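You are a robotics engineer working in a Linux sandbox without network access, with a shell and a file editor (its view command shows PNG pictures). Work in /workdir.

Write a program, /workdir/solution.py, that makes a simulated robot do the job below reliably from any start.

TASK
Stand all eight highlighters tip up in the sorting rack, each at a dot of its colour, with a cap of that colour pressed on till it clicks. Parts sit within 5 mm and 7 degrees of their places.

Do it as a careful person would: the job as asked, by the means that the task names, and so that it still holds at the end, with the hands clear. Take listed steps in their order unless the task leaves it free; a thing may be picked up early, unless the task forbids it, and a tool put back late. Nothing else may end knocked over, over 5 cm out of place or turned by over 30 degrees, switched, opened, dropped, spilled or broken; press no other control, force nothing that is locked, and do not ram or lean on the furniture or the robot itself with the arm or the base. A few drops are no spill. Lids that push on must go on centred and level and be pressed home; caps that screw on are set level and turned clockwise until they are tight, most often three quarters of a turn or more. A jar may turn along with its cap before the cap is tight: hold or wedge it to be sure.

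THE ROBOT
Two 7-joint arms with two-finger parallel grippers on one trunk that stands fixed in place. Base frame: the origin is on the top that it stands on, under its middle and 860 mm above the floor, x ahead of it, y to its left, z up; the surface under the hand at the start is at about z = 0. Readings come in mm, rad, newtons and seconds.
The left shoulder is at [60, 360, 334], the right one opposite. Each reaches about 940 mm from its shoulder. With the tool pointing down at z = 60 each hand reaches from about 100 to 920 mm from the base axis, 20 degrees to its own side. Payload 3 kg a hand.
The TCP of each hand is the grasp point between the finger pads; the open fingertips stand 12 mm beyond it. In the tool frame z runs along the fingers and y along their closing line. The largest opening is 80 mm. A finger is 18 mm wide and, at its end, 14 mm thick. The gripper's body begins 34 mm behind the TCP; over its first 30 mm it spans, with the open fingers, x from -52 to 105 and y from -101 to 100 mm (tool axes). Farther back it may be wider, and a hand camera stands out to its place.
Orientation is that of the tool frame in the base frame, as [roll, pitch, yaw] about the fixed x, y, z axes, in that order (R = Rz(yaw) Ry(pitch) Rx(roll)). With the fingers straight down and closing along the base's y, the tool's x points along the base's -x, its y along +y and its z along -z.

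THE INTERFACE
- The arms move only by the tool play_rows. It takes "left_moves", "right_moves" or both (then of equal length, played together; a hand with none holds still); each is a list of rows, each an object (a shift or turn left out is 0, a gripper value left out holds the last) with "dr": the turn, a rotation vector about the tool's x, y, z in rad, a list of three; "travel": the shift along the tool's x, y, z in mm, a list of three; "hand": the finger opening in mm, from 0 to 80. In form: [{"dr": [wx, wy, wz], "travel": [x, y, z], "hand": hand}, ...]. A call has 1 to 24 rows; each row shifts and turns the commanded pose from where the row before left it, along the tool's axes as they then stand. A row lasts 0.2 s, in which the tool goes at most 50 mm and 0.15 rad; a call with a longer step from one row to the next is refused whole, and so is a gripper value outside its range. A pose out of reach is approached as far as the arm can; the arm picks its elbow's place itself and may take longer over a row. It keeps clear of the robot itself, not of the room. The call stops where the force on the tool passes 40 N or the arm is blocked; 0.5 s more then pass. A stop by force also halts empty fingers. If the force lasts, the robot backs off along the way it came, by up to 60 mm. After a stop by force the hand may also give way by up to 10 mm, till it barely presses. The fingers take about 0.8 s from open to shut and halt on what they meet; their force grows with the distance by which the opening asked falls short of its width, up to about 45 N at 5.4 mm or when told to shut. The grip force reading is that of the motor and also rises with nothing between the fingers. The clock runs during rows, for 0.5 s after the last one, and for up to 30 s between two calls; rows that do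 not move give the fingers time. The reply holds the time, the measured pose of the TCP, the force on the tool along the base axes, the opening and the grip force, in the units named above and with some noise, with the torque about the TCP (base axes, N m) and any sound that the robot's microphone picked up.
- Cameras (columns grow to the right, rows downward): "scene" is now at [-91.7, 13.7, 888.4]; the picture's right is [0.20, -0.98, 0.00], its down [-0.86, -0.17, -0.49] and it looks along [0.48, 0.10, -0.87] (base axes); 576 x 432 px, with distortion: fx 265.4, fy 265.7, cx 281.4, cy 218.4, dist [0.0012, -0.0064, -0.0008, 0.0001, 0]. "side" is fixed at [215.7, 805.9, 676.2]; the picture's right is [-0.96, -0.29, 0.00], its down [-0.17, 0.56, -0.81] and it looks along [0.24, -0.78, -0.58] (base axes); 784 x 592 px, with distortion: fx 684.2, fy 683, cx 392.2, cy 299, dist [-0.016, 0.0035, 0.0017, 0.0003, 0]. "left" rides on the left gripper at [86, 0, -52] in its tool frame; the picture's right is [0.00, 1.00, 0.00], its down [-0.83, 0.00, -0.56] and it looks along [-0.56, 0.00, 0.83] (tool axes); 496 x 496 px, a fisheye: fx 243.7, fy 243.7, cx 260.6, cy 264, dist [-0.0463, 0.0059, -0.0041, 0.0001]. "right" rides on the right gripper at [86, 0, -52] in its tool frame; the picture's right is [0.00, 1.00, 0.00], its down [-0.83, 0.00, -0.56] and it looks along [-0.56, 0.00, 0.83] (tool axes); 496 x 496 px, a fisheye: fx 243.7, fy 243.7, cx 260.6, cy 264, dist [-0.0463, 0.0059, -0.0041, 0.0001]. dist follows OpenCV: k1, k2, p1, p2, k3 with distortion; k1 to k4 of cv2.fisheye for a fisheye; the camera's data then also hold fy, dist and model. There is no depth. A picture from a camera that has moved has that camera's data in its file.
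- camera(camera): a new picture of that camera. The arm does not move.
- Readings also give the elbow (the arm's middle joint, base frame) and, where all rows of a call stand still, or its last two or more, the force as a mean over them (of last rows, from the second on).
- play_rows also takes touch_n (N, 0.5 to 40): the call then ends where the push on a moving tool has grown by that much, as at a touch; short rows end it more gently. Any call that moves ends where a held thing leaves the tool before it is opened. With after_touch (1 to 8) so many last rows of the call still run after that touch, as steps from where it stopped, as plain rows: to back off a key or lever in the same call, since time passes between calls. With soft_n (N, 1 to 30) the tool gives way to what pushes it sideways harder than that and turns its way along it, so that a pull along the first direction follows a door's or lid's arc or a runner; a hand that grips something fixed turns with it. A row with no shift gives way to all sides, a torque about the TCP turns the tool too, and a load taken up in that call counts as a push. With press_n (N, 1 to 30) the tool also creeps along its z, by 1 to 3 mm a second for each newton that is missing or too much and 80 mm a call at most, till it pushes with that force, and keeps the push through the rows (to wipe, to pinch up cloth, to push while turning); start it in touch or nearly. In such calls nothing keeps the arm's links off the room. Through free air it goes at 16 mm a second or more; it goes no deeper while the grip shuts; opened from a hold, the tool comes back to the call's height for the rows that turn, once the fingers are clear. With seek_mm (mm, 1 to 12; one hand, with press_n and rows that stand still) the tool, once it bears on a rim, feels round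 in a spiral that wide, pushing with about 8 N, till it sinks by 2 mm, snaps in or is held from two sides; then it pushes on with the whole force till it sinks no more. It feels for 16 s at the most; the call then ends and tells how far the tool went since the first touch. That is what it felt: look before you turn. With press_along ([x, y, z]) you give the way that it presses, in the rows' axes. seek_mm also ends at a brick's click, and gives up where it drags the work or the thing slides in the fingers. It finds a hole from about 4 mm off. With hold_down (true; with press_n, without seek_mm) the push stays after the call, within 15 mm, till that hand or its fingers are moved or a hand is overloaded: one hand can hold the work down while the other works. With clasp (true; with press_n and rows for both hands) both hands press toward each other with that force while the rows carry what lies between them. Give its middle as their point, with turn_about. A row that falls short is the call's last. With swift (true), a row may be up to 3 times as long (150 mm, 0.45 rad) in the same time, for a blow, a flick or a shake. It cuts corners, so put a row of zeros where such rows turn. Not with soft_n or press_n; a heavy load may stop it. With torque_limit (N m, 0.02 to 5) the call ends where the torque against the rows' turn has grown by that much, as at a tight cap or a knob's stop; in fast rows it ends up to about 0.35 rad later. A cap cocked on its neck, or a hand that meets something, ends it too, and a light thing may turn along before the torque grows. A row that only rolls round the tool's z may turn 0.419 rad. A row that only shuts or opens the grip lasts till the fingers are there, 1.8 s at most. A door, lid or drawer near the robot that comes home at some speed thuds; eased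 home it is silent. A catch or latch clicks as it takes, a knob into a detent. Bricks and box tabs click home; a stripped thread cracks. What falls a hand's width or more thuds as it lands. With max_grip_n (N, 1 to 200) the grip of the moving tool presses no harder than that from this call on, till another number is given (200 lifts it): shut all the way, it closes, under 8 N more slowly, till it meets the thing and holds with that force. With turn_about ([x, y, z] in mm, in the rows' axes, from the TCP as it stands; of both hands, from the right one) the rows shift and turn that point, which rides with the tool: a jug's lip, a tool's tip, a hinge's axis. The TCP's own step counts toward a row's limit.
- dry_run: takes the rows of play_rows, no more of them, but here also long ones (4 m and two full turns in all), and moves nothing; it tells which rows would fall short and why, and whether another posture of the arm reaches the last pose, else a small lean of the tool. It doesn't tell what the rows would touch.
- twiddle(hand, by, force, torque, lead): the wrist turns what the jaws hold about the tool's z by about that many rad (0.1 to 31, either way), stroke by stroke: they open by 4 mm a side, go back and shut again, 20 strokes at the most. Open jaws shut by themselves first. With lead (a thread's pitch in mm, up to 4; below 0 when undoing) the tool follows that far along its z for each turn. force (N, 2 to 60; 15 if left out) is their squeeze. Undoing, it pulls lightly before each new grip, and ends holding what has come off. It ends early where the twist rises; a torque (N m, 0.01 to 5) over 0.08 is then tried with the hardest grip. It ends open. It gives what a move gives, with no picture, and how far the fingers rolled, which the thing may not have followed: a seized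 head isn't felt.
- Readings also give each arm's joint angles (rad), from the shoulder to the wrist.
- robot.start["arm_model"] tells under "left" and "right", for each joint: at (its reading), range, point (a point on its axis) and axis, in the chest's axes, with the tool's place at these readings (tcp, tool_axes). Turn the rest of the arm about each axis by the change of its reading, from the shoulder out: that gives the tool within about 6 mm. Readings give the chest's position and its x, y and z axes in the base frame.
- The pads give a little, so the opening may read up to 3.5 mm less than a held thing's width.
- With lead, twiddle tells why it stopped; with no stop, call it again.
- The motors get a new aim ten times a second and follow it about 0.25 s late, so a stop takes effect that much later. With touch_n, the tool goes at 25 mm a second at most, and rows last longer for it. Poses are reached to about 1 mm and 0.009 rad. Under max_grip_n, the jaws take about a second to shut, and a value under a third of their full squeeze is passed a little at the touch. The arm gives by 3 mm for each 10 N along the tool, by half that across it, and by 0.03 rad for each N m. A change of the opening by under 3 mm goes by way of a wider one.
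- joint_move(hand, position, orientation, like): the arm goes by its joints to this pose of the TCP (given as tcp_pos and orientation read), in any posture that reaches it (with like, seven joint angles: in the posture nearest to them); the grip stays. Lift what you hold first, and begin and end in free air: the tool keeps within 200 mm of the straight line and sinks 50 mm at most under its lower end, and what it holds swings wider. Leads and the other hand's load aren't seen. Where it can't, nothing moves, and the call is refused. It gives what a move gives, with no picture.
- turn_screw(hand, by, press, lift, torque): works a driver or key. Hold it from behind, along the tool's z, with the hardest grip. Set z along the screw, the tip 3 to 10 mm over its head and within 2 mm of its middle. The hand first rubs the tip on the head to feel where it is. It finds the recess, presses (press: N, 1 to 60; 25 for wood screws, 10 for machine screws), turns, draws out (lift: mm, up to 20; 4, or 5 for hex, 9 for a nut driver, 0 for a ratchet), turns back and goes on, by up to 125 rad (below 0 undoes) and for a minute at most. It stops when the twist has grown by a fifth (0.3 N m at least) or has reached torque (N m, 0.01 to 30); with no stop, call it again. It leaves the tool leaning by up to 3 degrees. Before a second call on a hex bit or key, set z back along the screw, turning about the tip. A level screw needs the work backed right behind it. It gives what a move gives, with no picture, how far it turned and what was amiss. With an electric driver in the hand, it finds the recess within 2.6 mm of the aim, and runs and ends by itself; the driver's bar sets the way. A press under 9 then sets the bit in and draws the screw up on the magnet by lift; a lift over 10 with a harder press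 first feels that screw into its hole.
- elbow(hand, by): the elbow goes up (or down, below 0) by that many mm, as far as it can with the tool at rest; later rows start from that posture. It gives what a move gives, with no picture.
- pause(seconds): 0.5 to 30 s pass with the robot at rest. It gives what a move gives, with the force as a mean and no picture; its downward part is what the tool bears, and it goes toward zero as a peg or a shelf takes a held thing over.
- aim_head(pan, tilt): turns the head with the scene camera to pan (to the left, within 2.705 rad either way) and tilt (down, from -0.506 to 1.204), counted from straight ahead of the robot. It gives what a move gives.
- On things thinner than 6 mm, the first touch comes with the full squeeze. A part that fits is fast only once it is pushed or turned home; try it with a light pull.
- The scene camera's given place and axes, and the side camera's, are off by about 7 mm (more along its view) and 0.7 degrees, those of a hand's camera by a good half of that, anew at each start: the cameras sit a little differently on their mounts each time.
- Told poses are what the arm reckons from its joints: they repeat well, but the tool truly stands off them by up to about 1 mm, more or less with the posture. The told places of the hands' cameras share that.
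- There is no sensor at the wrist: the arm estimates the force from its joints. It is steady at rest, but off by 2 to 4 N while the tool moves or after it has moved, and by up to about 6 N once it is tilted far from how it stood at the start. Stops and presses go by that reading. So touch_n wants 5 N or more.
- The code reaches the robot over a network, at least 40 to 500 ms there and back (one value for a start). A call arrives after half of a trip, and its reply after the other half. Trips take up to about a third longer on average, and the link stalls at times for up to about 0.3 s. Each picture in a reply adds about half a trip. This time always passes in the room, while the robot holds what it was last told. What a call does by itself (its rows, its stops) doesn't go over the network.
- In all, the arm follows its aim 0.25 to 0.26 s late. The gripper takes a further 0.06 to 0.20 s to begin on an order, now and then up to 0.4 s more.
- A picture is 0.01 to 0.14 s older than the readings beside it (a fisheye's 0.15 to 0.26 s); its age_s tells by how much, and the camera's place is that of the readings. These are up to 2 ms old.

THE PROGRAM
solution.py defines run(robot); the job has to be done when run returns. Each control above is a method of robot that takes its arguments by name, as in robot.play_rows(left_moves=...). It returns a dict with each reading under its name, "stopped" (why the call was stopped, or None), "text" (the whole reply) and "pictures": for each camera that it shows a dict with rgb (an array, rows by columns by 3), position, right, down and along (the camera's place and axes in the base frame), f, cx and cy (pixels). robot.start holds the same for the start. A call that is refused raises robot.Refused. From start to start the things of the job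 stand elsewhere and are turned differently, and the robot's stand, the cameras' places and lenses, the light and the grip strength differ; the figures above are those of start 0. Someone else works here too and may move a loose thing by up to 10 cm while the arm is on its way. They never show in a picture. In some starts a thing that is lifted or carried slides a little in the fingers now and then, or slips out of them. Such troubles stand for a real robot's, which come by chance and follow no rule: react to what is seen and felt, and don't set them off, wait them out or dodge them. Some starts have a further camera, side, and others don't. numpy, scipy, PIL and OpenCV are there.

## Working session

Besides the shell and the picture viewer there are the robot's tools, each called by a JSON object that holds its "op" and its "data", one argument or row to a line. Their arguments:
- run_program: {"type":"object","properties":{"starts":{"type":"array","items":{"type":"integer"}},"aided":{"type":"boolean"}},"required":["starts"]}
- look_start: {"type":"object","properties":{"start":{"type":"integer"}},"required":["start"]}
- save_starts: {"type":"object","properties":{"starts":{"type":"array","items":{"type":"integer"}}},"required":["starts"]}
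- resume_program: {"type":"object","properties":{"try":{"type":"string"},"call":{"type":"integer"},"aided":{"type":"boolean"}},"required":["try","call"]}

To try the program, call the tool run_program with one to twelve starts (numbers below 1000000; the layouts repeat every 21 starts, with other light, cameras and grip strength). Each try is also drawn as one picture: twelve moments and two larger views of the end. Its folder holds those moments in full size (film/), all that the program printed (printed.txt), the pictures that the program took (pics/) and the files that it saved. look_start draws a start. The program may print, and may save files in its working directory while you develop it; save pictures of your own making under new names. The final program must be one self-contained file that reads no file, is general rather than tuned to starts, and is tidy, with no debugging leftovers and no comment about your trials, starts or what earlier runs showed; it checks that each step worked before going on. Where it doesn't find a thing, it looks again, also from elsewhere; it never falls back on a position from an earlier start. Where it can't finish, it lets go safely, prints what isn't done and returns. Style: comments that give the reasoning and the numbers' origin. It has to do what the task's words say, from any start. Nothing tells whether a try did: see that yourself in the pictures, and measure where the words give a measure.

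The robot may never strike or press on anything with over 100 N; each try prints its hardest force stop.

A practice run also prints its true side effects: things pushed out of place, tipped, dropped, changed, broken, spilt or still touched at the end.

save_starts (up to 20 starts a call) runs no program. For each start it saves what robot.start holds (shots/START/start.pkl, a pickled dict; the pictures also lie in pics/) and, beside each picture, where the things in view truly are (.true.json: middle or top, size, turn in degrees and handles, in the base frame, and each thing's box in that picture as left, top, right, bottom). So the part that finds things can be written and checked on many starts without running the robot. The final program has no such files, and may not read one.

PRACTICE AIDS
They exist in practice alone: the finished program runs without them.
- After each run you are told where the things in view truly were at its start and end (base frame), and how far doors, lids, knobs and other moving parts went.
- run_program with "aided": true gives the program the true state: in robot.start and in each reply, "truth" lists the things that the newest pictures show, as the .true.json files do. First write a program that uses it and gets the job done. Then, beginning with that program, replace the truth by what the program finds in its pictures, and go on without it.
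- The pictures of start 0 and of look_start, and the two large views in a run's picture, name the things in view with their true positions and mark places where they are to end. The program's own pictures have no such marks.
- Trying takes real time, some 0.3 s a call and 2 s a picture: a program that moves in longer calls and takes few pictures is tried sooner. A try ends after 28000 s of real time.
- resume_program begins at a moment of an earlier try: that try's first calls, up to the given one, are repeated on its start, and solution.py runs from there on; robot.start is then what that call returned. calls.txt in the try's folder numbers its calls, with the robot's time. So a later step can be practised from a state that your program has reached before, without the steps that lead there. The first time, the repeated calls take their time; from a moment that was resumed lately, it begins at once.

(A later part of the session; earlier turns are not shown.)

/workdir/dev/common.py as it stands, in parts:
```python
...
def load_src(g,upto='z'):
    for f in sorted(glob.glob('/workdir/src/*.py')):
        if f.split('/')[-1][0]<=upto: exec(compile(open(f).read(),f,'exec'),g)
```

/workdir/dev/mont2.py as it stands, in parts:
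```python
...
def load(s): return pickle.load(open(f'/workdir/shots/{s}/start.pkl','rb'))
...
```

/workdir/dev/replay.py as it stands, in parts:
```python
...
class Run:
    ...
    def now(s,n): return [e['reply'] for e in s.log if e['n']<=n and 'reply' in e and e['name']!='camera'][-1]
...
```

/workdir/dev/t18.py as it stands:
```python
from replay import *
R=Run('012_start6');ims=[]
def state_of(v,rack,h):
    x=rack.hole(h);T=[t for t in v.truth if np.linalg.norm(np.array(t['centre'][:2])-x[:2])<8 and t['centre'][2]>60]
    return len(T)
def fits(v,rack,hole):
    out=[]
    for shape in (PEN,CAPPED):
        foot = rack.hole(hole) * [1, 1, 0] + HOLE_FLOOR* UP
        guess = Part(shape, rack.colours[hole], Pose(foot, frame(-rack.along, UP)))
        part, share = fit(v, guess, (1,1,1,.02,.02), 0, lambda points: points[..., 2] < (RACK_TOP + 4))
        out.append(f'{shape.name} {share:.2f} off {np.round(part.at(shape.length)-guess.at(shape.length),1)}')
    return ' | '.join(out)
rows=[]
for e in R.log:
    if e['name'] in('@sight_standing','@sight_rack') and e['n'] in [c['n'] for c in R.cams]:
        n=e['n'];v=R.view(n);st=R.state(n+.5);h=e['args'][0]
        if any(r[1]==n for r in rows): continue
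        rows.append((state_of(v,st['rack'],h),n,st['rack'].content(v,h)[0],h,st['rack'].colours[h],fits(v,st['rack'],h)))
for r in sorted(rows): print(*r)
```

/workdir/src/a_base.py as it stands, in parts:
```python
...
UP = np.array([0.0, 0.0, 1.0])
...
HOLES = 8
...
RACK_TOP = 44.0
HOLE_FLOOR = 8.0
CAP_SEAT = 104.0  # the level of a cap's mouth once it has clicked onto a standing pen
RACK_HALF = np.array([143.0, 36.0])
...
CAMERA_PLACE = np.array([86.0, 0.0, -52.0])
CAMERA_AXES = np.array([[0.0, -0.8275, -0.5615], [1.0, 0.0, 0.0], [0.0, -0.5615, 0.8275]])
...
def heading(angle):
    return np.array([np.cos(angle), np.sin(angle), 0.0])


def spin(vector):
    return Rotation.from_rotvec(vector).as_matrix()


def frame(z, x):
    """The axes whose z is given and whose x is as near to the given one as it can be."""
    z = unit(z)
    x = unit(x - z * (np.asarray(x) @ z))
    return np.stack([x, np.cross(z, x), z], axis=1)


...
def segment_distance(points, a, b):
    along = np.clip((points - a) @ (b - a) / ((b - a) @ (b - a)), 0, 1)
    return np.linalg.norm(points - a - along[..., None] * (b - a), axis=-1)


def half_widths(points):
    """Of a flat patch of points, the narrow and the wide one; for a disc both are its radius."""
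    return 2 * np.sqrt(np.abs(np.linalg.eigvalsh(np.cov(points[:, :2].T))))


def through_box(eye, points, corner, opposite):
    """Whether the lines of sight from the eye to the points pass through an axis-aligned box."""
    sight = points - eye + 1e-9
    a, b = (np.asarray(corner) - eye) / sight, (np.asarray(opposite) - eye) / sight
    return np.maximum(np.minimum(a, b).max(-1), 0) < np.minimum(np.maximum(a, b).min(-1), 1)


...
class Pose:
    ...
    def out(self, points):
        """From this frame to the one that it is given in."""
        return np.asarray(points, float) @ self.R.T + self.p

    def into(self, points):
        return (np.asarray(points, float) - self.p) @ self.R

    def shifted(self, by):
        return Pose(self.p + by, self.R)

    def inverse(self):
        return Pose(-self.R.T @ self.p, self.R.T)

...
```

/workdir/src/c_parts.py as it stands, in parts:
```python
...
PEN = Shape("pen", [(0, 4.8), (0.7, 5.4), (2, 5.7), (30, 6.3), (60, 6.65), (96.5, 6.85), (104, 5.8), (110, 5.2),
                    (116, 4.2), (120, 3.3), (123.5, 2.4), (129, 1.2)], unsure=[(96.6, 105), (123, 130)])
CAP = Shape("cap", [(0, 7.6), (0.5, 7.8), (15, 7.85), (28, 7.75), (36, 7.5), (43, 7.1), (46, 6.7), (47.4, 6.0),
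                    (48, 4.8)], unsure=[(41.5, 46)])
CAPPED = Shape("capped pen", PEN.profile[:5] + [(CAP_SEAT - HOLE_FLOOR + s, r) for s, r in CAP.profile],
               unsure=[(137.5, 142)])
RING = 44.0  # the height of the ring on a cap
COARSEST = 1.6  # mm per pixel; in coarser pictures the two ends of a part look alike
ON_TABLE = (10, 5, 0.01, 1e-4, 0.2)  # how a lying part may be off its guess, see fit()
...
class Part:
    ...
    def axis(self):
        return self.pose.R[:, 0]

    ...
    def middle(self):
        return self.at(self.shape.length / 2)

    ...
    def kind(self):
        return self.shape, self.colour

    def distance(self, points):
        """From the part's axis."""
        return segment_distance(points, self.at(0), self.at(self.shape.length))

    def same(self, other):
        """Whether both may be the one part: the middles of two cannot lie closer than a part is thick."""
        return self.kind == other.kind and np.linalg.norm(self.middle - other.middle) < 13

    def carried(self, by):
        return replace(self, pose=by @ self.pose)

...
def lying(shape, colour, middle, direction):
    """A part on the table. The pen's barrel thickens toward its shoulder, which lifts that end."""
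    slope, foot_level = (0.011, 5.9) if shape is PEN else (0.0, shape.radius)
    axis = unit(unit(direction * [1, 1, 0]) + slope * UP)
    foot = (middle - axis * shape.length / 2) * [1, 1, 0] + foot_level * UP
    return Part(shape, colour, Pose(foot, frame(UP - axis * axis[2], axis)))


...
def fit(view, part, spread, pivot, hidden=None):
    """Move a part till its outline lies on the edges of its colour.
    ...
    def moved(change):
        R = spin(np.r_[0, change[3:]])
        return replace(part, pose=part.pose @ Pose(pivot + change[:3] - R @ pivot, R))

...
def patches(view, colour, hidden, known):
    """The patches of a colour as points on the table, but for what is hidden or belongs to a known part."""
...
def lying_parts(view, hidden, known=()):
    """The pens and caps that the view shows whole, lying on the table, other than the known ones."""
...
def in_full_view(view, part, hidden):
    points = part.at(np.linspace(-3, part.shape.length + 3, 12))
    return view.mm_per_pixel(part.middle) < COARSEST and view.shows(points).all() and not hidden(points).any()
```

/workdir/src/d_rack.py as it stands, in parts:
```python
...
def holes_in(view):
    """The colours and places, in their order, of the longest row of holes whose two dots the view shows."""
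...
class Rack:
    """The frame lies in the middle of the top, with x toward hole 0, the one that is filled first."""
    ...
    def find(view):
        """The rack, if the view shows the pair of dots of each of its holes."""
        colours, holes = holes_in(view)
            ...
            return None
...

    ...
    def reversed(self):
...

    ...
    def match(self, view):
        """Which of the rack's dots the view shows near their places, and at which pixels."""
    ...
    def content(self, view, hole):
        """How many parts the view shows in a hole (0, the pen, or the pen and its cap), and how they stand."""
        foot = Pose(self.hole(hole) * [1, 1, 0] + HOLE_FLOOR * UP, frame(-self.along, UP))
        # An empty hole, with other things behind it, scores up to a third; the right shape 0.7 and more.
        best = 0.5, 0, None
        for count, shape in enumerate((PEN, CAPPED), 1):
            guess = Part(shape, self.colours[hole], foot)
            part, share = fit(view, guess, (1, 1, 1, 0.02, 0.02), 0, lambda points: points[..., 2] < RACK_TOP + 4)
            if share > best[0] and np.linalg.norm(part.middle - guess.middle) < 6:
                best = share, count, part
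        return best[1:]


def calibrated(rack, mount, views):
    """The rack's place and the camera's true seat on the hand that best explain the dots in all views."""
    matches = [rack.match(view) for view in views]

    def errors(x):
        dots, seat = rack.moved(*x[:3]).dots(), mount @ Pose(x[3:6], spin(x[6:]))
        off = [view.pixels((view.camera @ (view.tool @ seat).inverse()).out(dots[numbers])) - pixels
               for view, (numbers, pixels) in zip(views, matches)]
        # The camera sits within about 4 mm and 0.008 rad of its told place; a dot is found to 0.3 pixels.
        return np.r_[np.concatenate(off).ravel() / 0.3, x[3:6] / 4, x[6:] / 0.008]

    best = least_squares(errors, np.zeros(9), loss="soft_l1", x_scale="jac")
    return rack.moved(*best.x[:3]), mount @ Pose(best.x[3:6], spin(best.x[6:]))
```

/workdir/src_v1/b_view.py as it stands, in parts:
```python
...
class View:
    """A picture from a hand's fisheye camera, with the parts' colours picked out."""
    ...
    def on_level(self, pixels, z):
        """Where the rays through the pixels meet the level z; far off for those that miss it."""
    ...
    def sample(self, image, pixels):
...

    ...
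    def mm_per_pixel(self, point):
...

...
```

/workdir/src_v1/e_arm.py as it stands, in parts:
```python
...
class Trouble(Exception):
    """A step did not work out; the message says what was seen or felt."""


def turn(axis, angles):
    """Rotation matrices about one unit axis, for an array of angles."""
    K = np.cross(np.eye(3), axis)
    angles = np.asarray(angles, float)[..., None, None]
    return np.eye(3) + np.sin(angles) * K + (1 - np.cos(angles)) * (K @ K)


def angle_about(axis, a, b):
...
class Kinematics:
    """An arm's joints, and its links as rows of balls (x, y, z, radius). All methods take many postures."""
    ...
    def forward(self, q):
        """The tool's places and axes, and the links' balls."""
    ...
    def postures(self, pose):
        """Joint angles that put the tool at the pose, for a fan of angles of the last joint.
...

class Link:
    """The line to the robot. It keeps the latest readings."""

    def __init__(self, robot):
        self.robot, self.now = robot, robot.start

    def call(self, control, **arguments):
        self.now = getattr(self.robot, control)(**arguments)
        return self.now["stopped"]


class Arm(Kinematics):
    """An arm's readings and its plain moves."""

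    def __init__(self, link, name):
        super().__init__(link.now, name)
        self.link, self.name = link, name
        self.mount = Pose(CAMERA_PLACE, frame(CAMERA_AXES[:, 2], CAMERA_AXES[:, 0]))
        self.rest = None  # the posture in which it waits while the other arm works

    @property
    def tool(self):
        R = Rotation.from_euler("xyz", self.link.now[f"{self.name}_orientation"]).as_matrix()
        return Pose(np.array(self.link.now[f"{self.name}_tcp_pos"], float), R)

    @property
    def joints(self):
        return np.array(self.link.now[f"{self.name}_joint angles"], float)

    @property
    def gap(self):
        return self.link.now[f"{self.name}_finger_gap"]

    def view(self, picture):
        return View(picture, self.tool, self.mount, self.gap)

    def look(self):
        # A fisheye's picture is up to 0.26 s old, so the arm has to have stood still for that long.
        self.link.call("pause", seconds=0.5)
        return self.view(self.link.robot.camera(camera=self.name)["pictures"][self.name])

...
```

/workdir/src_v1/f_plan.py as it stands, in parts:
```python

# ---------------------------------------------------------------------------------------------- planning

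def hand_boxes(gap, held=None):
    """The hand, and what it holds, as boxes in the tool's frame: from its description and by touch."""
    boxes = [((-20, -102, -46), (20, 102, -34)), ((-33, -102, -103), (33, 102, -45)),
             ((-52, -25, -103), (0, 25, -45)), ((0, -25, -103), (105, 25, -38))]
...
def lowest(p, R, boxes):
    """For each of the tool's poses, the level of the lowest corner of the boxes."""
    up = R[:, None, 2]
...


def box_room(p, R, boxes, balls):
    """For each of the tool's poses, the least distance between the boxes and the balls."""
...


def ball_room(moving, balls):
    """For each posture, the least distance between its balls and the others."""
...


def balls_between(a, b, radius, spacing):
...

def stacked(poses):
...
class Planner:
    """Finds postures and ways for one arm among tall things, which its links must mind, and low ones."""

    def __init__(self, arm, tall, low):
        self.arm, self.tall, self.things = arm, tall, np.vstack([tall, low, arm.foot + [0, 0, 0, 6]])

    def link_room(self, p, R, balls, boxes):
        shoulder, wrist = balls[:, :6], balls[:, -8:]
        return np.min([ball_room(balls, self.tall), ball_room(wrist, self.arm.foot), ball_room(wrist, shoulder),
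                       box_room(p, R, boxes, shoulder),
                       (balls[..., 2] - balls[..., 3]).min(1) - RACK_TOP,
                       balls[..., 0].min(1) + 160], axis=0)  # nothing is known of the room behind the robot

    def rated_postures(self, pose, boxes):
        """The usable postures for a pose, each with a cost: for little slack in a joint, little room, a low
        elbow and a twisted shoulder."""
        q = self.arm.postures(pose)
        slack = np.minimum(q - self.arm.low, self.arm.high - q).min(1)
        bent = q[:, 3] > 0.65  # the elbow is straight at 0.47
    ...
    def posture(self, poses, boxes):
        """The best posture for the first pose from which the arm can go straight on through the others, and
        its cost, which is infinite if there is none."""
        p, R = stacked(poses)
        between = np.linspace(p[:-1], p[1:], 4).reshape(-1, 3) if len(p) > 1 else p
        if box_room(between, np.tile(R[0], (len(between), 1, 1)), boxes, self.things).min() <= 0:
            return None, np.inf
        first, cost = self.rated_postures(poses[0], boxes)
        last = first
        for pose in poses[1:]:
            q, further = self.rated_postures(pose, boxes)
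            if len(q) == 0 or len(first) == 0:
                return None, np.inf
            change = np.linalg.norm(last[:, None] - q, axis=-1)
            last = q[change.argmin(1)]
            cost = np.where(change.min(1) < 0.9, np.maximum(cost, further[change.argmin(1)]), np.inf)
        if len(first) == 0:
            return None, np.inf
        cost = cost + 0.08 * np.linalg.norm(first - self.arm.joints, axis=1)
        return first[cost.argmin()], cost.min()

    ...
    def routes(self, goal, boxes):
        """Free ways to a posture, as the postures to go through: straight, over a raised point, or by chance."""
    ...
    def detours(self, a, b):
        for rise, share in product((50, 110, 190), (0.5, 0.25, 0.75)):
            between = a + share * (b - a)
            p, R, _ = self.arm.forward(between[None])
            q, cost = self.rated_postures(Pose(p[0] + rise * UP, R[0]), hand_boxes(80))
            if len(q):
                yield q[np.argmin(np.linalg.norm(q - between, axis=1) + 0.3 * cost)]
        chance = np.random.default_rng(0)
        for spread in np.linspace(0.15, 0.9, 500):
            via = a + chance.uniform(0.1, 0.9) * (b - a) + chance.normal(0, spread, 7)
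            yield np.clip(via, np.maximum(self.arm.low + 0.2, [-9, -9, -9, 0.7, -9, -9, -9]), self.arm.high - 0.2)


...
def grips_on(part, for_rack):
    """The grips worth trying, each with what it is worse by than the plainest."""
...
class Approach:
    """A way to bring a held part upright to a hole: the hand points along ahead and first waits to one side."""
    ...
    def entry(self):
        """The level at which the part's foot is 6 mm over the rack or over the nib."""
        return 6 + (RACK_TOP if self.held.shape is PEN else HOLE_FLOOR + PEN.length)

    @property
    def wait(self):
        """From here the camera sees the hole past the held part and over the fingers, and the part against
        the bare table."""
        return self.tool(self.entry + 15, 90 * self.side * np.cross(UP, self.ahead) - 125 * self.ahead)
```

View /workdir/view/a.png

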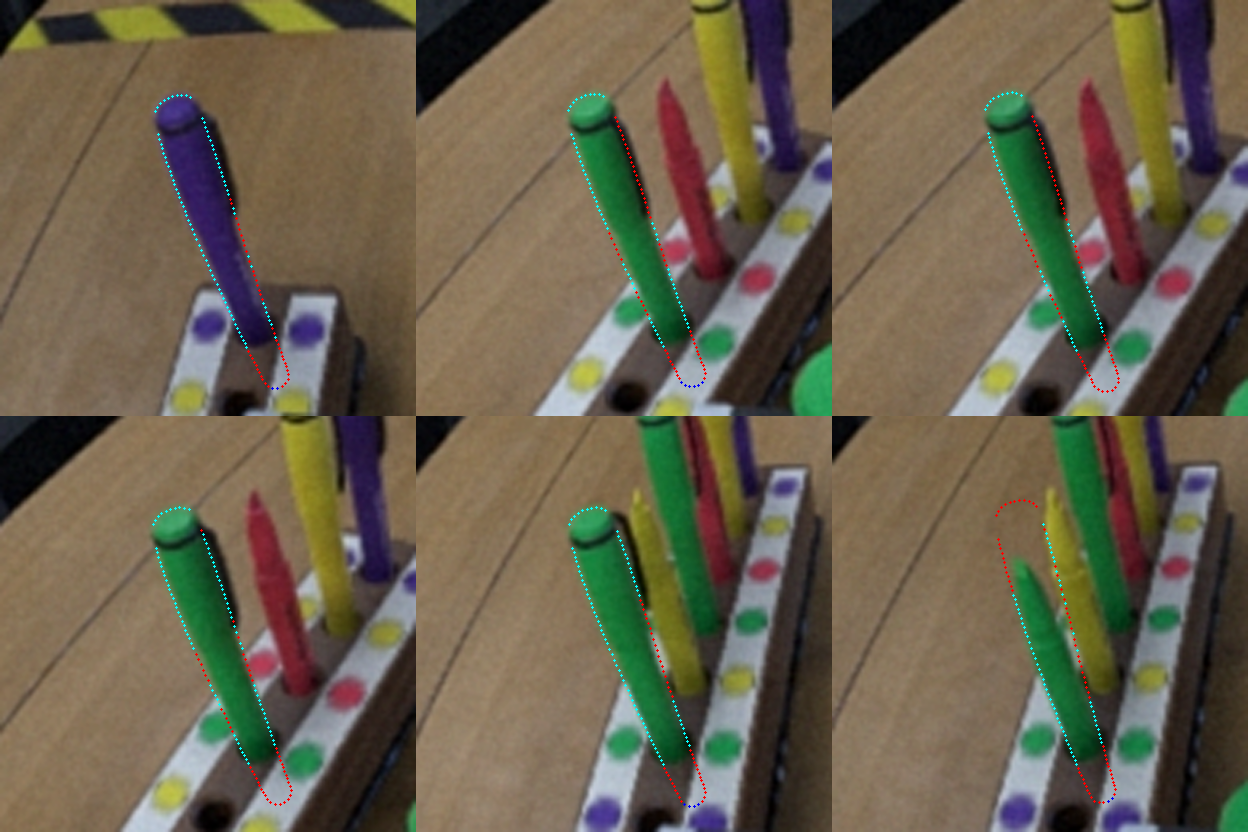

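```bash
cd /workdir && python - <<'EOF'
def sub(f, a, b):
    s=open(f).read(); assert s.count(a)==1, (f, a, s.count(a)); open(f,'w').write(s.replace(a,b))
s=open('src/d_rack.py').read()
a=s.index('        # An empty hole, with other'); b=s.index('\n\ndef calibrated(')
s=s[:a]+'''        top = foot.out([(CAPPED.length - 1, y, z) for y, z in product((-2.5, 0, 2.5), repeat=2)])
        capped = view.sample(view.masks[self.colours[hole]], view.pixels(top)[None]).mean() > 0.5
        guess = Part(CAPPED if capped else PEN, self.colours[hole], foot)
        part, share = fit(view, guess, (1, 1, 1, 0.02, 0.02), 0, lambda points: points[..., 2] < RACK_TOP + 4)
        # Things behind an empty hole give up to a third of an outline; a clip may hide nearly half of one.
        if share < 0.45 or np.linalg.norm(part.middle - guess.middle) > 6:
            return 0, None
        return 1 + int(capped), part
'''+s[b:]
open('src/d_rack.py','w').write(s)

# ---- arm
sub('src/e_arm.py', '''    """A step did not work out; the message says what was seen or felt."""
''', '''    """A step did not work out; the message says what was seen or felt."""


class Refusal(Trouble):
    """The robot refused a call and did not move."""


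class DeadEnd(Trouble):
    """Trying again would change nothing."""
''')
s=open('src/e_arm.py').read()
s=s[:s.index('class Link:')]+'''class Link:
    """The line to the robot. It keeps the latest readings, and whether a click has been heard."""

    def __init__(self, robot):
        self.robot, self.now, self.clicked = robot, robot.start, False

    def call(self, control, **arguments):
        """Returns why the call was stopped, if it was."""
        try:
            self.now = getattr(self.robot, control)(**arguments)
        except self.robot.Refused as refused:
            raise Refusal(f"{control} was refused: {refused}") from refused
        self.clicked |= any(sound in (self.now.get("heard") or "") for sound in ("snap", "click"))
        return self.now["stopped"]


class Arm(Kinematics):
    """An arm's readings and its plain moves."""

    def __init__(self, link, name):
        super().__init__(link.now, name)
        self.link, self.name = link, name
        self.mount = Pose(CAMERA_PLACE, frame(CAMERA_AXES[:, 2], CAMERA_AXES[:, 0]))
        self.rest = None  # the posture in which it waits while the other arm works
        self.barred = []  # poses that it has failed to reach, and that are not to be planned again

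    @property
    def tool(self):
        R = Rotation.from_euler("xyz", self.link.now[f"{self.name}_orientation"]).as_matrix()
        return Pose(np.array(self.link.now[f"{self.name}_tcp_pos"], float), R)

    @property
    def joints(self):
        return np.array(self.link.now[f"{self.name}_joint angles"], float)

    @property
    def gap(self):
        return self.link.now[f"{self.name}_finger_gap"]

    def tool_at(self, q):
        p, R, _ = self.forward(q[None])
        return Pose(p[0], R[0])

    def look(self):
        # A fisheye's picture is up to 0.26 s old, so the arm has to have stood still for that long.
        self.link.call("pause", seconds=0.5)
        picture = self.link.robot.camera(camera=self.name)["pictures"][self.name]
        return View(picture, self.tool, self.mount, self.gap)

    def play(self, rows, **options):
        return self.link.call("play_rows", **{f"{self.name}_moves": rows}, **options)

    def set_gap(self, gap):
        if abs(gap - self.gap) > 1:
            self.play([{"hand": float(gap)}, {}])

    def press_down(self, force, **options):
        self.play([{}] * 6, press_n=force, press_along=(-UP @ self.tool.R).tolist(), **options)

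    def slide(self, *legs, **options):
        """Go straight from pose to pose; each leg is a pose and the mm per row. Returns why it stopped, if it did."""
        rows, at = [], self.tool
        for goal, step in legs:
            turned = Rotation.from_matrix(at.R.T @ goal.R).as_rotvec()
            count = int(max(np.linalg.norm(goal.p - at.p) / step, np.linalg.norm(turned) / 0.1)) + 1
            rows += [{"dr": (turned / count).tolist(),
                      "travel": ((goal.p - at.p) @ at.R @ spin(turned * i / count) / count).tolist()}
                     for i in range(count)]
            at = goal
        for first in range(0, len(rows), 24):
            stopped = self.play(rows[first:first + 24], **options)
            if stopped:
                return stopped
        return None

    def glide(self, *goals):
        """Go straight through free air. Rows count from the commanded pose, which a press leaves some mm
        off the true one; a second, short move makes up for that."""
        stopped = self.slide(*((goal, 25) for goal in goals))
        if not stopped and self.tool.distance(goals[-1]) > 4:
            stopped = self.slide((goals[-1], 25))
        self.expect(stopped, goals[-1])

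    def swing(self, q):
        """Go to a posture by the joints."""
        goal = self.tool_at(q)
        self.expect(self.link.call("joint_move", hand=self.name, position=goal.p.tolist(), like=q.tolist(),
                                   orientation=Rotation.from_matrix(goal.R).as_euler("xyz").tolist()), goal)

    def expect(self, stopped, goal):
        if stopped or self.tool.distance(goal) > 6:
            if not stopped or "force" in stopped:
                self.barred.append(goal)
            raise Trouble(stopped or f"the {self.name} hand fell short of its aim")
'''
open('src/e_arm.py','w').write(s)

# ---- planner
sub('src/f_plan.py', '''    """Finds postures and ways for one arm among tall things, which its links must mind, and low ones."""

    def __init__(self, arm, tall, low):
        self.arm, self.tall, self.things = arm, tall, np.vstack([tall, low, arm.foot + [0, 0, 0, 6]])

    def link_room(self, p, R, balls, boxes):
        shoulder, wrist = balls[:, :6], balls[:, -8:]
        return np.min([ball_room(balls, self.tall), ball_room(wrist, self.arm.foot), ball_room(wrist, shoulder),
                       box_room(p, R, boxes, shoulder),
''', '''    """Finds postures and ways for one arm.

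    Its links have to mind the tall things, its hand the low ones too; both are balls. The work area is
    made of discs (x, y, radius), and outside of it the arm stays above bottles and the like.
    """

    def __init__(self, arm, tall, low, area):
        self.arm, self.tall, self.things, self.area = arm, tall, np.vstack([tall, low]), area

    def area_room(self, p, R, balls):
        hand = np.c_[p - 50 * R[..., 2], np.full(len(p), 110)]
        balls = np.concatenate([balls[:, 10:], hand[:, None]], axis=1)
        inside = (self.area[:, 2] - np.linalg.norm(balls[..., None, :2] - self.area[:, :2], axis=-1)).max(-1)
        return (np.maximum(inside, balls[..., 2] - TALLEST) - balls[..., 3]).min(1)

    def link_room(self, p, R, balls, boxes):
        shoulder, wrist = balls[:, :6], balls[:, -8:]
        return np.min([ball_room(balls, self.tall), ball_room(wrist, self.arm.foot), ball_room(wrist, shoulder),
                       box_room(p, R, boxes, shoulder), self.area_room(p, R, balls),
''')
sub('src/f_plan.py', '''# ---------------------------------------------------------------------------------------------- planning
''', '''# ---------------------------------------------------------------------------------------------- planning

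TALLEST = 280.0  # a spray bottle, the tallest kind of thing on the bench

''')
sub('src/f_plan.py', '''        p, R = stacked(poses)
        between =''', '''        if any(pose.distance(barred) < 40 for pose in poses for barred in self.arm.barred):
            return None, np.inf
        p, R = stacked(poses)
        between =''')
sub('src/f_plan.py', '''            between = a + share * (b - a)
            p, R, _ = self.arm.forward(between[None])
            q, cost = self.rated_postures(Pose(p[0] + rise * UP, R[0]), hand_boxes(80))
''', '''            between = a + share * (b - a)
            q, cost = self.rated_postures(self.arm.tool_at(between).shifted(rise * UP), hand_boxes(80))
''')
sub('src/f_plan.py', '''        """The level at which the part's foot is 6 mm over the rack or over the nib."""
        return 6 + (RACK_TOP if self.held.shape is PEN else HOLE_FLOOR + PEN.length)
''', '''        """The level at which the part's foot clears the rack or the nib, even if it has slid a little."""
        return 14 + (RACK_TOP if self.held.shape is PEN else NIB)
''')
sub('src/f_plan.py', "self.entry + 15, 90", "self.entry + 8, 90")
sub('src/c_parts.py', "RING = 44.0  # the", "NIB = HOLE_FLOOR + PEN.length  # the level of a standing pen's tip\nRING = 44.0  # the")

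open('src/g_job.py','w').write('''

# --------------------------------------------------------------------------------------------- the table

# The camera's heights. From the first the hand passes over anything and a cap is still a patch of some
# 100 pixels; from the second parts can be measured for about 250 mm around.
HIGH, CLOSE = 470.0, 260.0
ALL_ROUND = np.arange(8) * np.pi / 4


class Bench:
    """What lies where, and how the arms get about and look at it."""

    def __init__(self, robot):
        self.link = Link(robot)
        self.arms = [Arm(self.link, "right"), Arm(self.link, "left")]
        self.usable = list(self.arms)
        self.arm = self.arms[0]  # the one at work; the other rests
        self.rack = None
        self.done = [0] * HOLES  # for each hole: 1 once its pen stands, 2 once that is capped
        self.parts = []  # those known to lie on the table
        self.places = []  # where parts have lain, so that the table is known to be there
        self.held = None  # in the tool's frame

        # The scene camera's pole leans back from a foot at the base's origin, and it is aimed at the work.
        scene = robot.start["pictures"]["scene"]
        eye, along = np.array(scene["position"]), np.array(scene["along"])
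        self.middle = eye - along * eye[2] / along[2]
        self.pole = np.vstack([balls_between([0, 0, 0], [0, 0, 105], 60, 35), balls_between([0, 0, 140], eye, 38, 35)])
        self.lookouts = [self.middle + [x, y, 0] for x, y in ((0, 0), (0, -300), (0, 280), (-180, -120), (170, -100))]
        for arm in self.arms:
            # High up and out to its own side, a hand is out of the other's way.
            pose = Pose(np.array([450.0, 500.0 * np.sign(arm.points[1][1]), 520.0]), frame(-UP, -heading(0)))
            arm.rest = self.planner(arm, self.other(arm).joints).posture([pose], hand_boxes(80))[0]

    def other(self, arm):
        return self.arms[arm is self.arms[0]]

    @property
    def standing(self):
        return {hole for hole in range(HOLES) if self.done[hole]}

    def known(self, shape, colour):
        return [part for part in self.parts if part.kind == (shape, colour)]

    def lacking(self):
        """The colours of which fewer pens or caps are known to lie about than the rack still needs."""
        needed = [(shape, colour) for colour, done in zip(self.rack.colours, self.done) for shape in (PEN, CAP)[done:]]
        return sorted({kind[1] for kind in needed if len(self.known(*kind)) < needed.count(kind)})

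    # ---- getting about

    def planner(self, arm, other_joints=None, standing=None, spots=()):
        """A planner for the arm. Unless told otherwise, the other arm rests and pens stand where they do now."""
        other = self.other(arm)
        q = other.rest if other_joints is None else other_joints
        hand = other.tool_at(q).out([(0, -60, -55), (0, 60, -55), (0, 0, -35), (60, 0, -70)])
        tall = [self.pole, other.foot, other.forward(q[None])[2][0], np.c_[hand, np.full(4, 65)]]
        # The robot will not bring a hand closer to either arm's foot than about 35 mm.
        low = [np.vstack([arm.foot, other.foot]) + [0, 0, 0, 36]]
        spots = [*spots, *self.places]
        if self.rack is not None:
            for hole in self.standing if standing is None else standing:
                tall.append(balls_between(self.rack.hole(hole) + 10 * UP, self.rack.hole(hole) + 100 * UP, 14, 15))
            low.append(self.rack.balls())
            spots += [self.rack.hole(hole) for hole in (0, HOLES // 2, HOLES - 1)]
        area = np.array([(*self.middle[:2], 500)] + [(*spot[:2], 220) for spot in spots])
        return Planner(arm, np.vstack(tall), np.vstack(low), area)

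    def travel(self, arm, q):
        """Take the arm to a posture. Where the robot refuses a way, the next one is tried."""
        planner = self.planner(arm, self.other(arm).joints)
        for _, route in zip(range(4), iter(lambda: None, 0)):
            pass

    def use(self, arm):
        """Make this the arm at work."""
        other = self.other(arm)
        if np.abs(other.joints - other.rest).max() > 0.3:
            self.travel(other, other.rest)
        self.arm = arm

    def back_off(self):
        """Straight up is free from wherever the hand goes low."""
        tool = self.arm.tool
        if tool.p[2] < 185:
            self.arm.slide((tool.shifted(min(190 - tool.p[2], 100) * UP), 12))

    # ---- looking

    def look_at(self, target, distance, tilt=0.0, yaws=ALL_ROUND, arms=None):
        """A view down on the target, aslant by the tilt from one of the yaws; None if no arm can take it."""
        options = []
        for arm in arms or self.usable:
            # The fingers fill the picture's lower part, so the target is put 0.3 rad over its middle.
            gaze = arm.mount @ Pose(np.zeros(3), spin([0.3, 0, 0]))
            planner = self.planner(arm, spots=[target])
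            for yaw in yaws:
                along = -np.cos(tilt) * UP - np.sin(tilt) * heading(yaw)
                eye = Pose(target - distance * along, frame(along, np.cross(UP, heading(yaw))))
                q, cost = planner.posture([eye @ gaze.inverse()], hand_boxes(80))
                options.append((cost + 0.7 * (arm is not self.arm), arm, q))
        cost, arm, q = min(options, key=lambda option: option[0])
        if not np.isfinite(cost):
            return None
        try:
            self.use(arm)
            self.travel(arm, q)
        except Trouble as trouble:
            print(f"On the way to a viewpoint: {trouble}")
            return None
        return arm.look()

    def behind_rack(self, view):
        """A test of which points the rack, or what stands in it, hides in this view."""
        def hidden(points):
            eye, points = self.rack.pose.into(view.camera.p), self.rack.pose.into(points)
            covered = through_box(eye, points, np.r_[-RACK_HALF + 2, -36], np.r_[RACK_HALF - 2, 1])
            for hole in self.standing:
                foot = self.rack.pose.into(self.rack.hole(hole))
                covered |= through_box(eye, points, foot - [11, 11, 0], foot + [11, 11, 112])
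            return covered
        return hidden

    def note(self, view):
        """Bring the list of lying parts up to date with a view."""
        if view is None:
            return
        hidden = self.behind_rack(view)
        seen, kept, touching = lying_parts(view, hidden), [], []
        for old in self.parts:
            new = next((part for part in seen if part.same(old)), None)
            grain = view.mm_per_pixel(old.middle)
            if new is None and in_full_view(view, old, hidden) and grain < 1.3:
                # It is gone, or it touches another part of its colour and so makes no patch of its own.
                new, share = fit(view, old, ON_TABLE, old.shape.length / 2, hidden)
                if share > 0.55:
                    touching.append(replace(new, grain=grain))
            elif new is None:
                kept.append(old)
            elif grain > max(old.grain, 1.0) and np.linalg.norm(new.middle - old.middle) < 7:
                seen.remove(new)  # the older picture was the sharper
                kept.append(old)
        self.parts = kept + seen + touching
        if touching:
            self.parts += lying_parts(view, hidden, self.parts)
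        self.places += [part.middle for part in self.parts
                        if all(np.linalg.norm(part.middle - place) > 20 for place in self.places)]

    def clues(self, view):
        """Where the view has patches that may be lacking parts: of their colours, and narrow or among others."""
        places = np.array(self.places + [self.middle])
        for colour in self.lacking():
            for points in patches(view, colour, self.behind_rack(view), self.parts):
                spot, (narrow, wide) = points.mean(0), half_widths(points)
                away = np.linalg.norm(places - spot, axis=1).min()
                if wide > 8 and (away < 130 or narrow < 14 and wide < 90 and away < 450):
                    yield spot * [1, 1, 0]

    def search(self, near=None):
        """Look for lacking parts: around a place, then from high up, and closely wherever that gives a clue."""
        if near is not None and self.lacking():
            self.note(self.look_at(near * [1, 1, 0], CLOSE))
        tried = []
        for lookout in self.lookouts:
            view = self.look_at(lookout, HIGH) if self.lacking() else None
            while view is not None:
                # A spot gets a second look, from another side, when a further lookout shows it too.
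                spots = [spot for spot in self.clues(view)
                         if sum(1 + (seen is view) for seen, old in tried if np.linalg.norm(spot - old) < 50) < 2]
                if not spots:
                    break
                spot = min(spots, key=lambda spot: np.linalg.norm(spot - self.middle))
                again = any(np.linalg.norm(spot - old) < 50 for _, old in tried)
                tried.append((view, spot))
                self.note(self.look_at(spot, CLOSE, 0.45 * again))

    def find_rack(self):
        """Some of the rack's dots are enough to aim the next view, and so to get all of them into one."""
        for lookout in self.lookouts:
            view = self.look_at(lookout, HIGH)
            for _ in range(3):
                holes = [] if view is None else holes_in(view)[1]
                view = self.look_at(holes.mean(0), CLOSE) if len(holes) >= 2 else None
                self.rack = None if view is None else Rack.find(view)
                if self.rack is not None:
                    return
        raise DeadEnd("the rack was not found")

    def calibrate(self, arm):
        """Find the camera's true seat from views of the rack from differing sides and slants."""
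        views, first = [], np.arctan2(*arm.tool.R[1::-1, 0])
        for turned, tilt in ((0, 0.05), (1.0, 0.7), (2.0, 0.1), (-1.0, 0.1), (-2.0, 0.7), (0, 0.8), (3.1, 0.4)):
            if len(views) < 5:
                view = self.look_at(self.rack.pose.p, 210, tilt, first + turned + np.array([0, 0.3, -0.3]), [arm])
                if view is not None and len(self.rack.match(view)[0]) >= 8:
                    views.append(view)
        if len(views) < 2:
            return False
        self.rack, arm.mount = calibrated(self.rack, arm.mount, views)
        return True

    def survey(self):
        self.find_rack()
        self.usable = [arm for arm in (self.arm, self.other(self.arm)) if self.calibrate(arm)]
        if not self.usable:
            raise DeadEnd("neither hand's camera could see the rack's dots")
        self.search()
        # The end that is filled last is the one toward the parts, so that they are gone before it is.
        if self.places and (np.mean(self.places, 0) - self.rack.pose.p) @ self.rack.along > 0:
            self.rack = self.rack.reversed()

    def inspect(self, holes):
        """What stands in the holes, as seen from the side. A count that differs from the record has to be
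        seen twice."""
        counts = {hole: [self.done[hole]] for hole in holes}
        target = np.mean([self.rack.hole(hole) for hole in holes], 0) + 50 * UP
        across = np.arctan2(*self.rack.along[1::-1]) + np.array([0.5, -0.5]) * np.pi
        for turned in (0, 0.6, -0.6):
            unsure = [hole for hole in holes if len(set(counts[hole])) == len(counts[hole])]
            view = self.look_at(target, 250, 0.95, across + turned) if unsure else None
            for hole in [] if view is None else unsure:
                counts[hole].append(self.rack.content(view, hole)[0])
        return [max(counts[hole], key=counts[hole].count) for hole in holes]


# ----------------------------------------------------------------------------------------------- the job

RELEASE = {PEN: 24.0, CAP: 30.0}  # openings that leave about 5 mm on either side of a part


class Job(Bench):
    """Taking, moving and fitting the parts."""

    # ---- choosing

    def crowding(self, grip):
        """By how many mm the fingers would come closer than 2 mm to another lying part."""
        balls = [balls_between(part.at(5), part.at(part.shape.length - 5), 7 if part.shape is PEN else 9, 6)
                 for part in self.parts if not part.same(grip.part)]
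        room = box_room(*stacked([grip.tool]), hand_boxes(grip.gap), np.vstack(balls + [np.zeros((0, 4))]))
        return max(2 - room[0], 0)

    def approaches(self, arm, hole, held):
        """The possible approaches to a hole, each with its posture and cost, the best first.

        Up to 0.7 rad aslant of the row the fingers still keep clear of the last pen. The hand then waits on
        the side away from the empty holes. If the hand's body would meet the rack, a pen is let go a little
        over the hole's floor.
        """
        planner, boxes = self.planner(arm, standing=self.standing - {hole}), hand_boxes(RELEASE[held.shape])
        seats = (HOLE_FLOOR, HOLE_FLOOR + 5, HOLE_FLOOR + 10) if held.shape is PEN else (CAP_SEAT,)
        found = []
        for slant, side in ((0, 1), (0, -1), (0.35, -1), (-0.35, 1), (0.7, -1), (-0.7, 1)):
            for seat in seats:
                way = Approach(held, self.rack.hole(hole), spin(slant * UP) @ self.rack.along, side, seat)
                if box_room(*stacked([way.tool(seat - 3)]), boxes, planner.things)[0] > 0:
                    q, cost = planner.posture([way.wait, way.tool(way.entry), way.tool(seat)], boxes)
                    if np.isfinite(cost):
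                        found.append((way, q, cost + 0.5 * abs(slant) + (seat - seats[0]) / 20))
                    break
        return sorted(found, key=lambda option: option[2])

    def best_grip(self, arm, part, hole):
        """The arm's best grip on a part, with its posture and cost: for that hole, or with none, to move it."""
        planner = self.planner(arm, standing=None if hole is None else self.standing | {hole})
        best, at_rack = (None, None, np.inf), {}
        for grip, worse in sorted(grips_on(part, hole is not None), key=lambda option: option[1]):
            # No posture costs much under 0.7, so a grip that is worse by the rest need not be planned.
            crowding = self.crowding(grip) if worse < best[2] - 0.7 else np.inf
            worse += 0.4 * crowding
            if crowding > 4 or worse > best[2] - 0.7:
                continue
            q, cost = planner.posture([grip.hover, grip.tool], hand_boxes(grip.gap))
            if hole is not None and np.isfinite(cost):
                stance = grip.height, grip.lean
                if stance not in at_rack:
                    at_rack[stance] = self.approaches(arm, hole, grip.held(grip.tool))
                cost += at_rack[stance][0][2] / 2 if at_rack[stance] else np.inf
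            if cost + worse < best[2]:
                best = grip, q, cost + worse
        return best

    def choose(self, parts, hole):
        """Which of the parts to take, with which arm, grip and posture; None if none can be taken."""
        options = []
        for arm, part in product(self.usable, parts):
            grip, q, cost = self.best_grip(arm, part, hole)
            # A part close to the rack goes first, before standing pens are in the hand's way there.
            away = segment_distance(part.middle, self.rack.hole(0), self.rack.hole(HOLES - 1))
            options.append((cost + min(away, 200) / 60 + 0.5 * (arm is not self.arm), arm, grip, q))
        best = min(options, key=lambda option: option[0], default=[np.inf])
        return best[1:] if np.isfinite(best[0]) else None

    # ---- on the table

    def fetch(self, hole, shape):
        """Take a part for the hole, or first move one that lies badly or is in the way."""
        colour = self.rack.colours[hole]
        if not self.known(shape, colour):
            self.search()
        parts = self.known(shape, colour)
        if not parts:
            raise DeadEnd(f"no {colour} {shape.name} was found")
        # The hand's body reaches 105 mm out, so a pen in this hole could bar the way to parts around it.
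        near = [part for part in self.parts if np.linalg.norm(part.middle - self.rack.hole(hole)) < 150]
        shut_in = [part for part in near if shape is PEN and self.choose([part], hole) is None]
        neighbours = [other for other in self.parts
                      if other not in parts and any(other.distance(part.middle) < 45 for part in parts)]
        for candidates, purpose in ((shut_in, None), (parts, hole), (parts, None), (neighbours, None)):
            choice = self.choose(candidates, purpose)
            if choice is not None:
                self.pick(*choice)
                if purpose is None:
                    self.lay_down(hole)
                return
        if not any(arm.barred for arm in self.arms):
            raise DeadEnd(f"no {colour} {shape.name} lies where a hand can take it")
        for arm in self.arms:
            arm.barred.clear()

    def sight_lying(self, old):
        """The part as the view from straight over it shows it."""
        view = self.arm.look()
        self.note(view)
        part = next((part for part in self.parts if part.same(old)), None)
        if part is old:  # the rack hides some of it
            self.parts.remove(old)
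            part, share = fit(view, old, ON_TABLE, old.shape.length / 2, self.behind_rack(view))
            self.parts += [part] * (share > 0.5)
        if part not in self.parts or part.axis @ old.axis < 0.96:
            raise Trouble(f"the {old} does not lie as it was seen before")
        return part

    def pick(self, arm, grip, q):
        self.use(arm)
        arm.set_gap(grip.gap)
        self.travel(arm, q)
        grip = replace(grip, part=self.sight_lying(grip.part))
        if self.crowding(grip) > 5:
            raise Trouble(f"there is no room for the fingers beside the {grip.part}")

        # The last 25 mm, where a finger could land on a neighbour, are gone by touch.
        arm.glide(grip.tool.shifted(25 * UP))
        arm.slide((grip.tool.shifted(22 * UP), 3), (grip.tool, 3), touch_n=7)
        if arm.tool.distance(grip.tool) > 4:
            arm.barred.append(grip.tool)
            raise Trouble(f"the fingers did not get down to the {grip.part}")
        arm.play([{"hand": 0.0}, {}])
        self.parts.remove(grip.part)
        self.held = grip.held(arm.tool)
        self.feel_grip()
        arm.glide(arm.tool.shifted(130 * UP))
        self.measure_held(arm.look())

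    def feel_grip(self):
        """A pen reads 12 mm between the pads and a cap 15 to 20; empty pads shut."""
        if self.held is not None and self.arm.gap < 6:
            lost, self.held = self.held, None
            raise Trouble(f"the {lost} is not in the fingers")

    def measure_held(self, view):
        """See how the part sits in the fingers. If it is not near where it was, it may have slid or swung."""
        self.feel_grip()
        held = self.held
        pivot = float(np.clip(-held.pose.p @ held.axis, 0, held.shape.length))
        # The camera looks nearly along a cap, and so tells less of a slide along it than the grip does.
        best, share = fit(view, held.carried(view.tool), (4 if held.shape is PEN else 1.5, 2, 2, 0.06, 0.012), pivot)
        if share < 0.55:
            for slid, swung in product((0, -10, 10, -20, 20, -35, 35), (0, -0.25, 0.25, -0.6, 0.6)):
                R = spin([0, swung, 0])
                guess = held.pose @ Pose([pivot, 0, 0] - R @ [pivot - slid, 0, 0], R)
                part, better = fit(view, replace(held, pose=view.tool @ guess), (8, 2, 3, 0.15, 0.012), pivot - slid)
                if better > share + 0.08:
                    best, share = part, better
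        if share < 0.3:
            raise Trouble(f"the {held} cannot be made out in the fingers")
        self.held = best.carried(view.tool.inverse())

    def free_places(self):
        """Ways to lay the held part down clear of the rack and of other parts, the handiest first."""
        centre, boxes = np.mean(self.places, 0), hand_boxes(RELEASE[self.held.shape])
        planner, options = self.planner(self.arm), []
        for place, angle in product(self.places + [centre], ALL_ROUND):
            part = lying(*self.held.kind, place, heading(angle))
            line = part.at(np.linspace(0, part.shape.length, 9))
            room = min([segment_distance(line, self.rack.hole(0), self.rack.hole(HOLES - 1)).min() - 100]
                       + [other.distance(line).min() for other in self.parts])
            tool = part.pose @ self.held.pose.inverse()
            turned = Rotation.from_matrix(tool.R.T @ self.arm.tool.R).magnitude()
            if room > 24:
                options.append((np.linalg.norm(place - centre) / 10 + 3 * turned - min(room, 50), part, tool))
        for _, part, tool in sorted(options, key=lambda option: option[0]):
            tool = tool.shifted(max(0.8 - lowest(*stacked([tool]), boxes)[0], 0.3) * UP)
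            q, cost = planner.posture([tool.shifted(80 * UP), tool], boxes)
            if cost < 3:
                yield part, tool, q

    def lay_down(self, hole=None):
        """Lay the held part on the table, if it can be at a place from which it can be taken for the hole."""
        arm, places = self.arm, list(islice(self.free_places(), 40))
        if not places:
            raise Trouble(f"no free place was found for the {self.held}")
        good = (place for place in places
                if hole is None or any(self.best_grip(taker, place[0], hole)[2] < 3 for taker in self.usable))
        part, tool, q = next(good, places[0])
        self.travel(arm, q)
        self.feel_grip()
        arm.glide(tool.shifted(25 * UP))
        for _ in range(2):  # a second time, in case the first stop came from the force reading's drift
            if arm.tool.p[2] > tool.p[2] + 3:
                arm.slide((tool, 3), touch_n=7)
        self.let_go()
        self.parts.append(replace(part, grain=COARSEST))
        arm.glide(arm.tool.shifted(80 * UP))
        self.note(arm.look())

    def let_go(self):
        self.arm.play([{"hand": RELEASE[self.held.shape]}, {}])
        self.held = None

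    # ---- at the rack

    def sight_rack(self, view, hole):
        """Shift the rack to where this view has its dots: the arm's own errors change with its posture."""
        numbers, pixels = self.rack.match(view)
        if len(numbers) < 2:
            raise Trouble("too few of the rack's dots are seen in their places")
        dots = self.rack.dots()[numbers]
        weights = 1 / (60 + np.linalg.norm(dots - self.rack.hole(hole), axis=1)) ** 2
        shift = np.average(view.on_level(pixels, RACK_TOP) - dots, axis=0, weights=weights)
        self.rack = self.rack.moved(*shift[:2])

    def sight_hole(self, view, hole):
        """What stands in the hole, which has to agree with the record."""
        count, part = self.rack.content(view, hole)
        if count != self.done[hole]:
            raise Trouble(f"the picture shows {('no pen', 'a bare pen', 'a capped pen')[count]} in the hole")
        return part

    def place(self, hole, attempt):
        """Stand the held pen in the hole, or press the held cap onto the pen there. Each further attempt
        comes from another side."""
        arm, ways = self.arm, self.approaches(self.arm, hole, self.held)
        if not ways:
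            raise Trouble(f"the {self.held} cannot be brought to the hole as it sits in the fingers")
        way, q, _ = ways[attempt % len(ways)]
        self.travel(arm, q)
        view = arm.look()
        self.measure_held(view)
        self.sight_rack(view, hole)
        pen = self.sight_hole(view, hole)
        wait, way = way.wait, replace(way, held=self.held, hole=self.rack.hole(hole))
        if pen is None:
            self.push_in(way)
        else:
            self.put_over(way, pen)
            self.press_home()
        self.leave(hole, way, wait)

    def leave(self, hole, way, wait):
        self.let_go()
        self.done[hole] += 1
        self.arm.glide(self.arm.tool.shifted(4 * UP - 30 * way.ahead), wait)
        self.sight_hole(self.arm.look(), hole)

    def foot_level(self):
        self.feel_grip()
        return self.held.carried(self.arm.tool).pose.p[2]

    def push_in(self, way):
        """A stop takes 0.25 s, so the rows are short where the pen may meet the rim or the floor. The hole
        takes a pen that is up to 2 mm off; one that lands on the rim is felt into it."""
        self.arm.glide(way.tool(way.entry))
        self.arm.slide((way.tool(RACK_TOP + 5), 3), (way.tool(RACK_TOP - 5), 1.7), (way.tool(way.seat + 4), 4.5),
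                       (way.tool(way.seat), 1.5), touch_n=7)
        if self.foot_level() > RACK_TOP - 8:
            self.arm.press_down(8, seek_mm=4)
        if way.seat + 6 < self.foot_level() <= RACK_TOP - 8:
            self.arm.press_down(8, soft_n=3)
        if self.foot_level() > HOLE_FLOOR + 16:
            raise Trouble("the pen did not go into its hole")

    def put_over(self, way, pen):
        """The cap follows the pen's axis from the nib down; the cone of the pen's neck centres it."""
        def over(level):
            lean = (pen.at(PEN.length) - way.hole) * [1, 1, 0] / (NIB - RACK_TOP)
            return way.tool(level, lean * (min(level, NIB) - RACK_TOP))

        self.arm.glide(over(way.entry))
        self.link.clicked = False
        self.arm.slide((over(NIB + 5), 3.1), (over(NIB - 7), 2.1), (over(CAP_SEAT + 5), 4), (over(CAP_SEAT - 3), 1.4),
                       touch_n=7)
        if self.foot_level() > NIB - 8:
            raise Trouble("the cap did not go over the nib")

    def press_home(self):
        """A cap clicks at some 10 N. One that stays silent under 28 N and is at its seat was home already."""
        for force in (12, 12, 20, 28):
            if self.link.clicked:
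                return
            if self.foot_level() < CAP_SEAT - 14:
                raise Trouble("the cap met no pen")
            self.arm.press_down(force)
        if not self.link.clicked and self.foot_level() > CAP_SEAT + 4:
            raise Trouble("the cap did not click")

    def press_loose_cap(self, hole):
        """Take hold of a cap that has fallen onto its pen, and press it home."""
        grip = grips_on(lying(CAP, self.rack.colours[hole], self.middle, heading(0)), True)[0][0]
        ways = [(*way, arm) for arm in self.usable for way in self.approaches(arm, hole, grip.held(grip.tool))]
        if not ways:
            raise DeadEnd("the loose cap cannot be reached")
        way, q, _, arm = min(ways, key=lambda option: option[2])
        self.use(arm)
        arm.set_gap(RELEASE[CAP])
        self.travel(arm, q)
        self.sight_rack(arm.look(), hole)
        way = replace(way, hole=self.rack.hole(hole))
        arm.glide(way.tool(CAP_SEAT + 4, -30 * way.ahead), way.tool(CAP_SEAT + 3))
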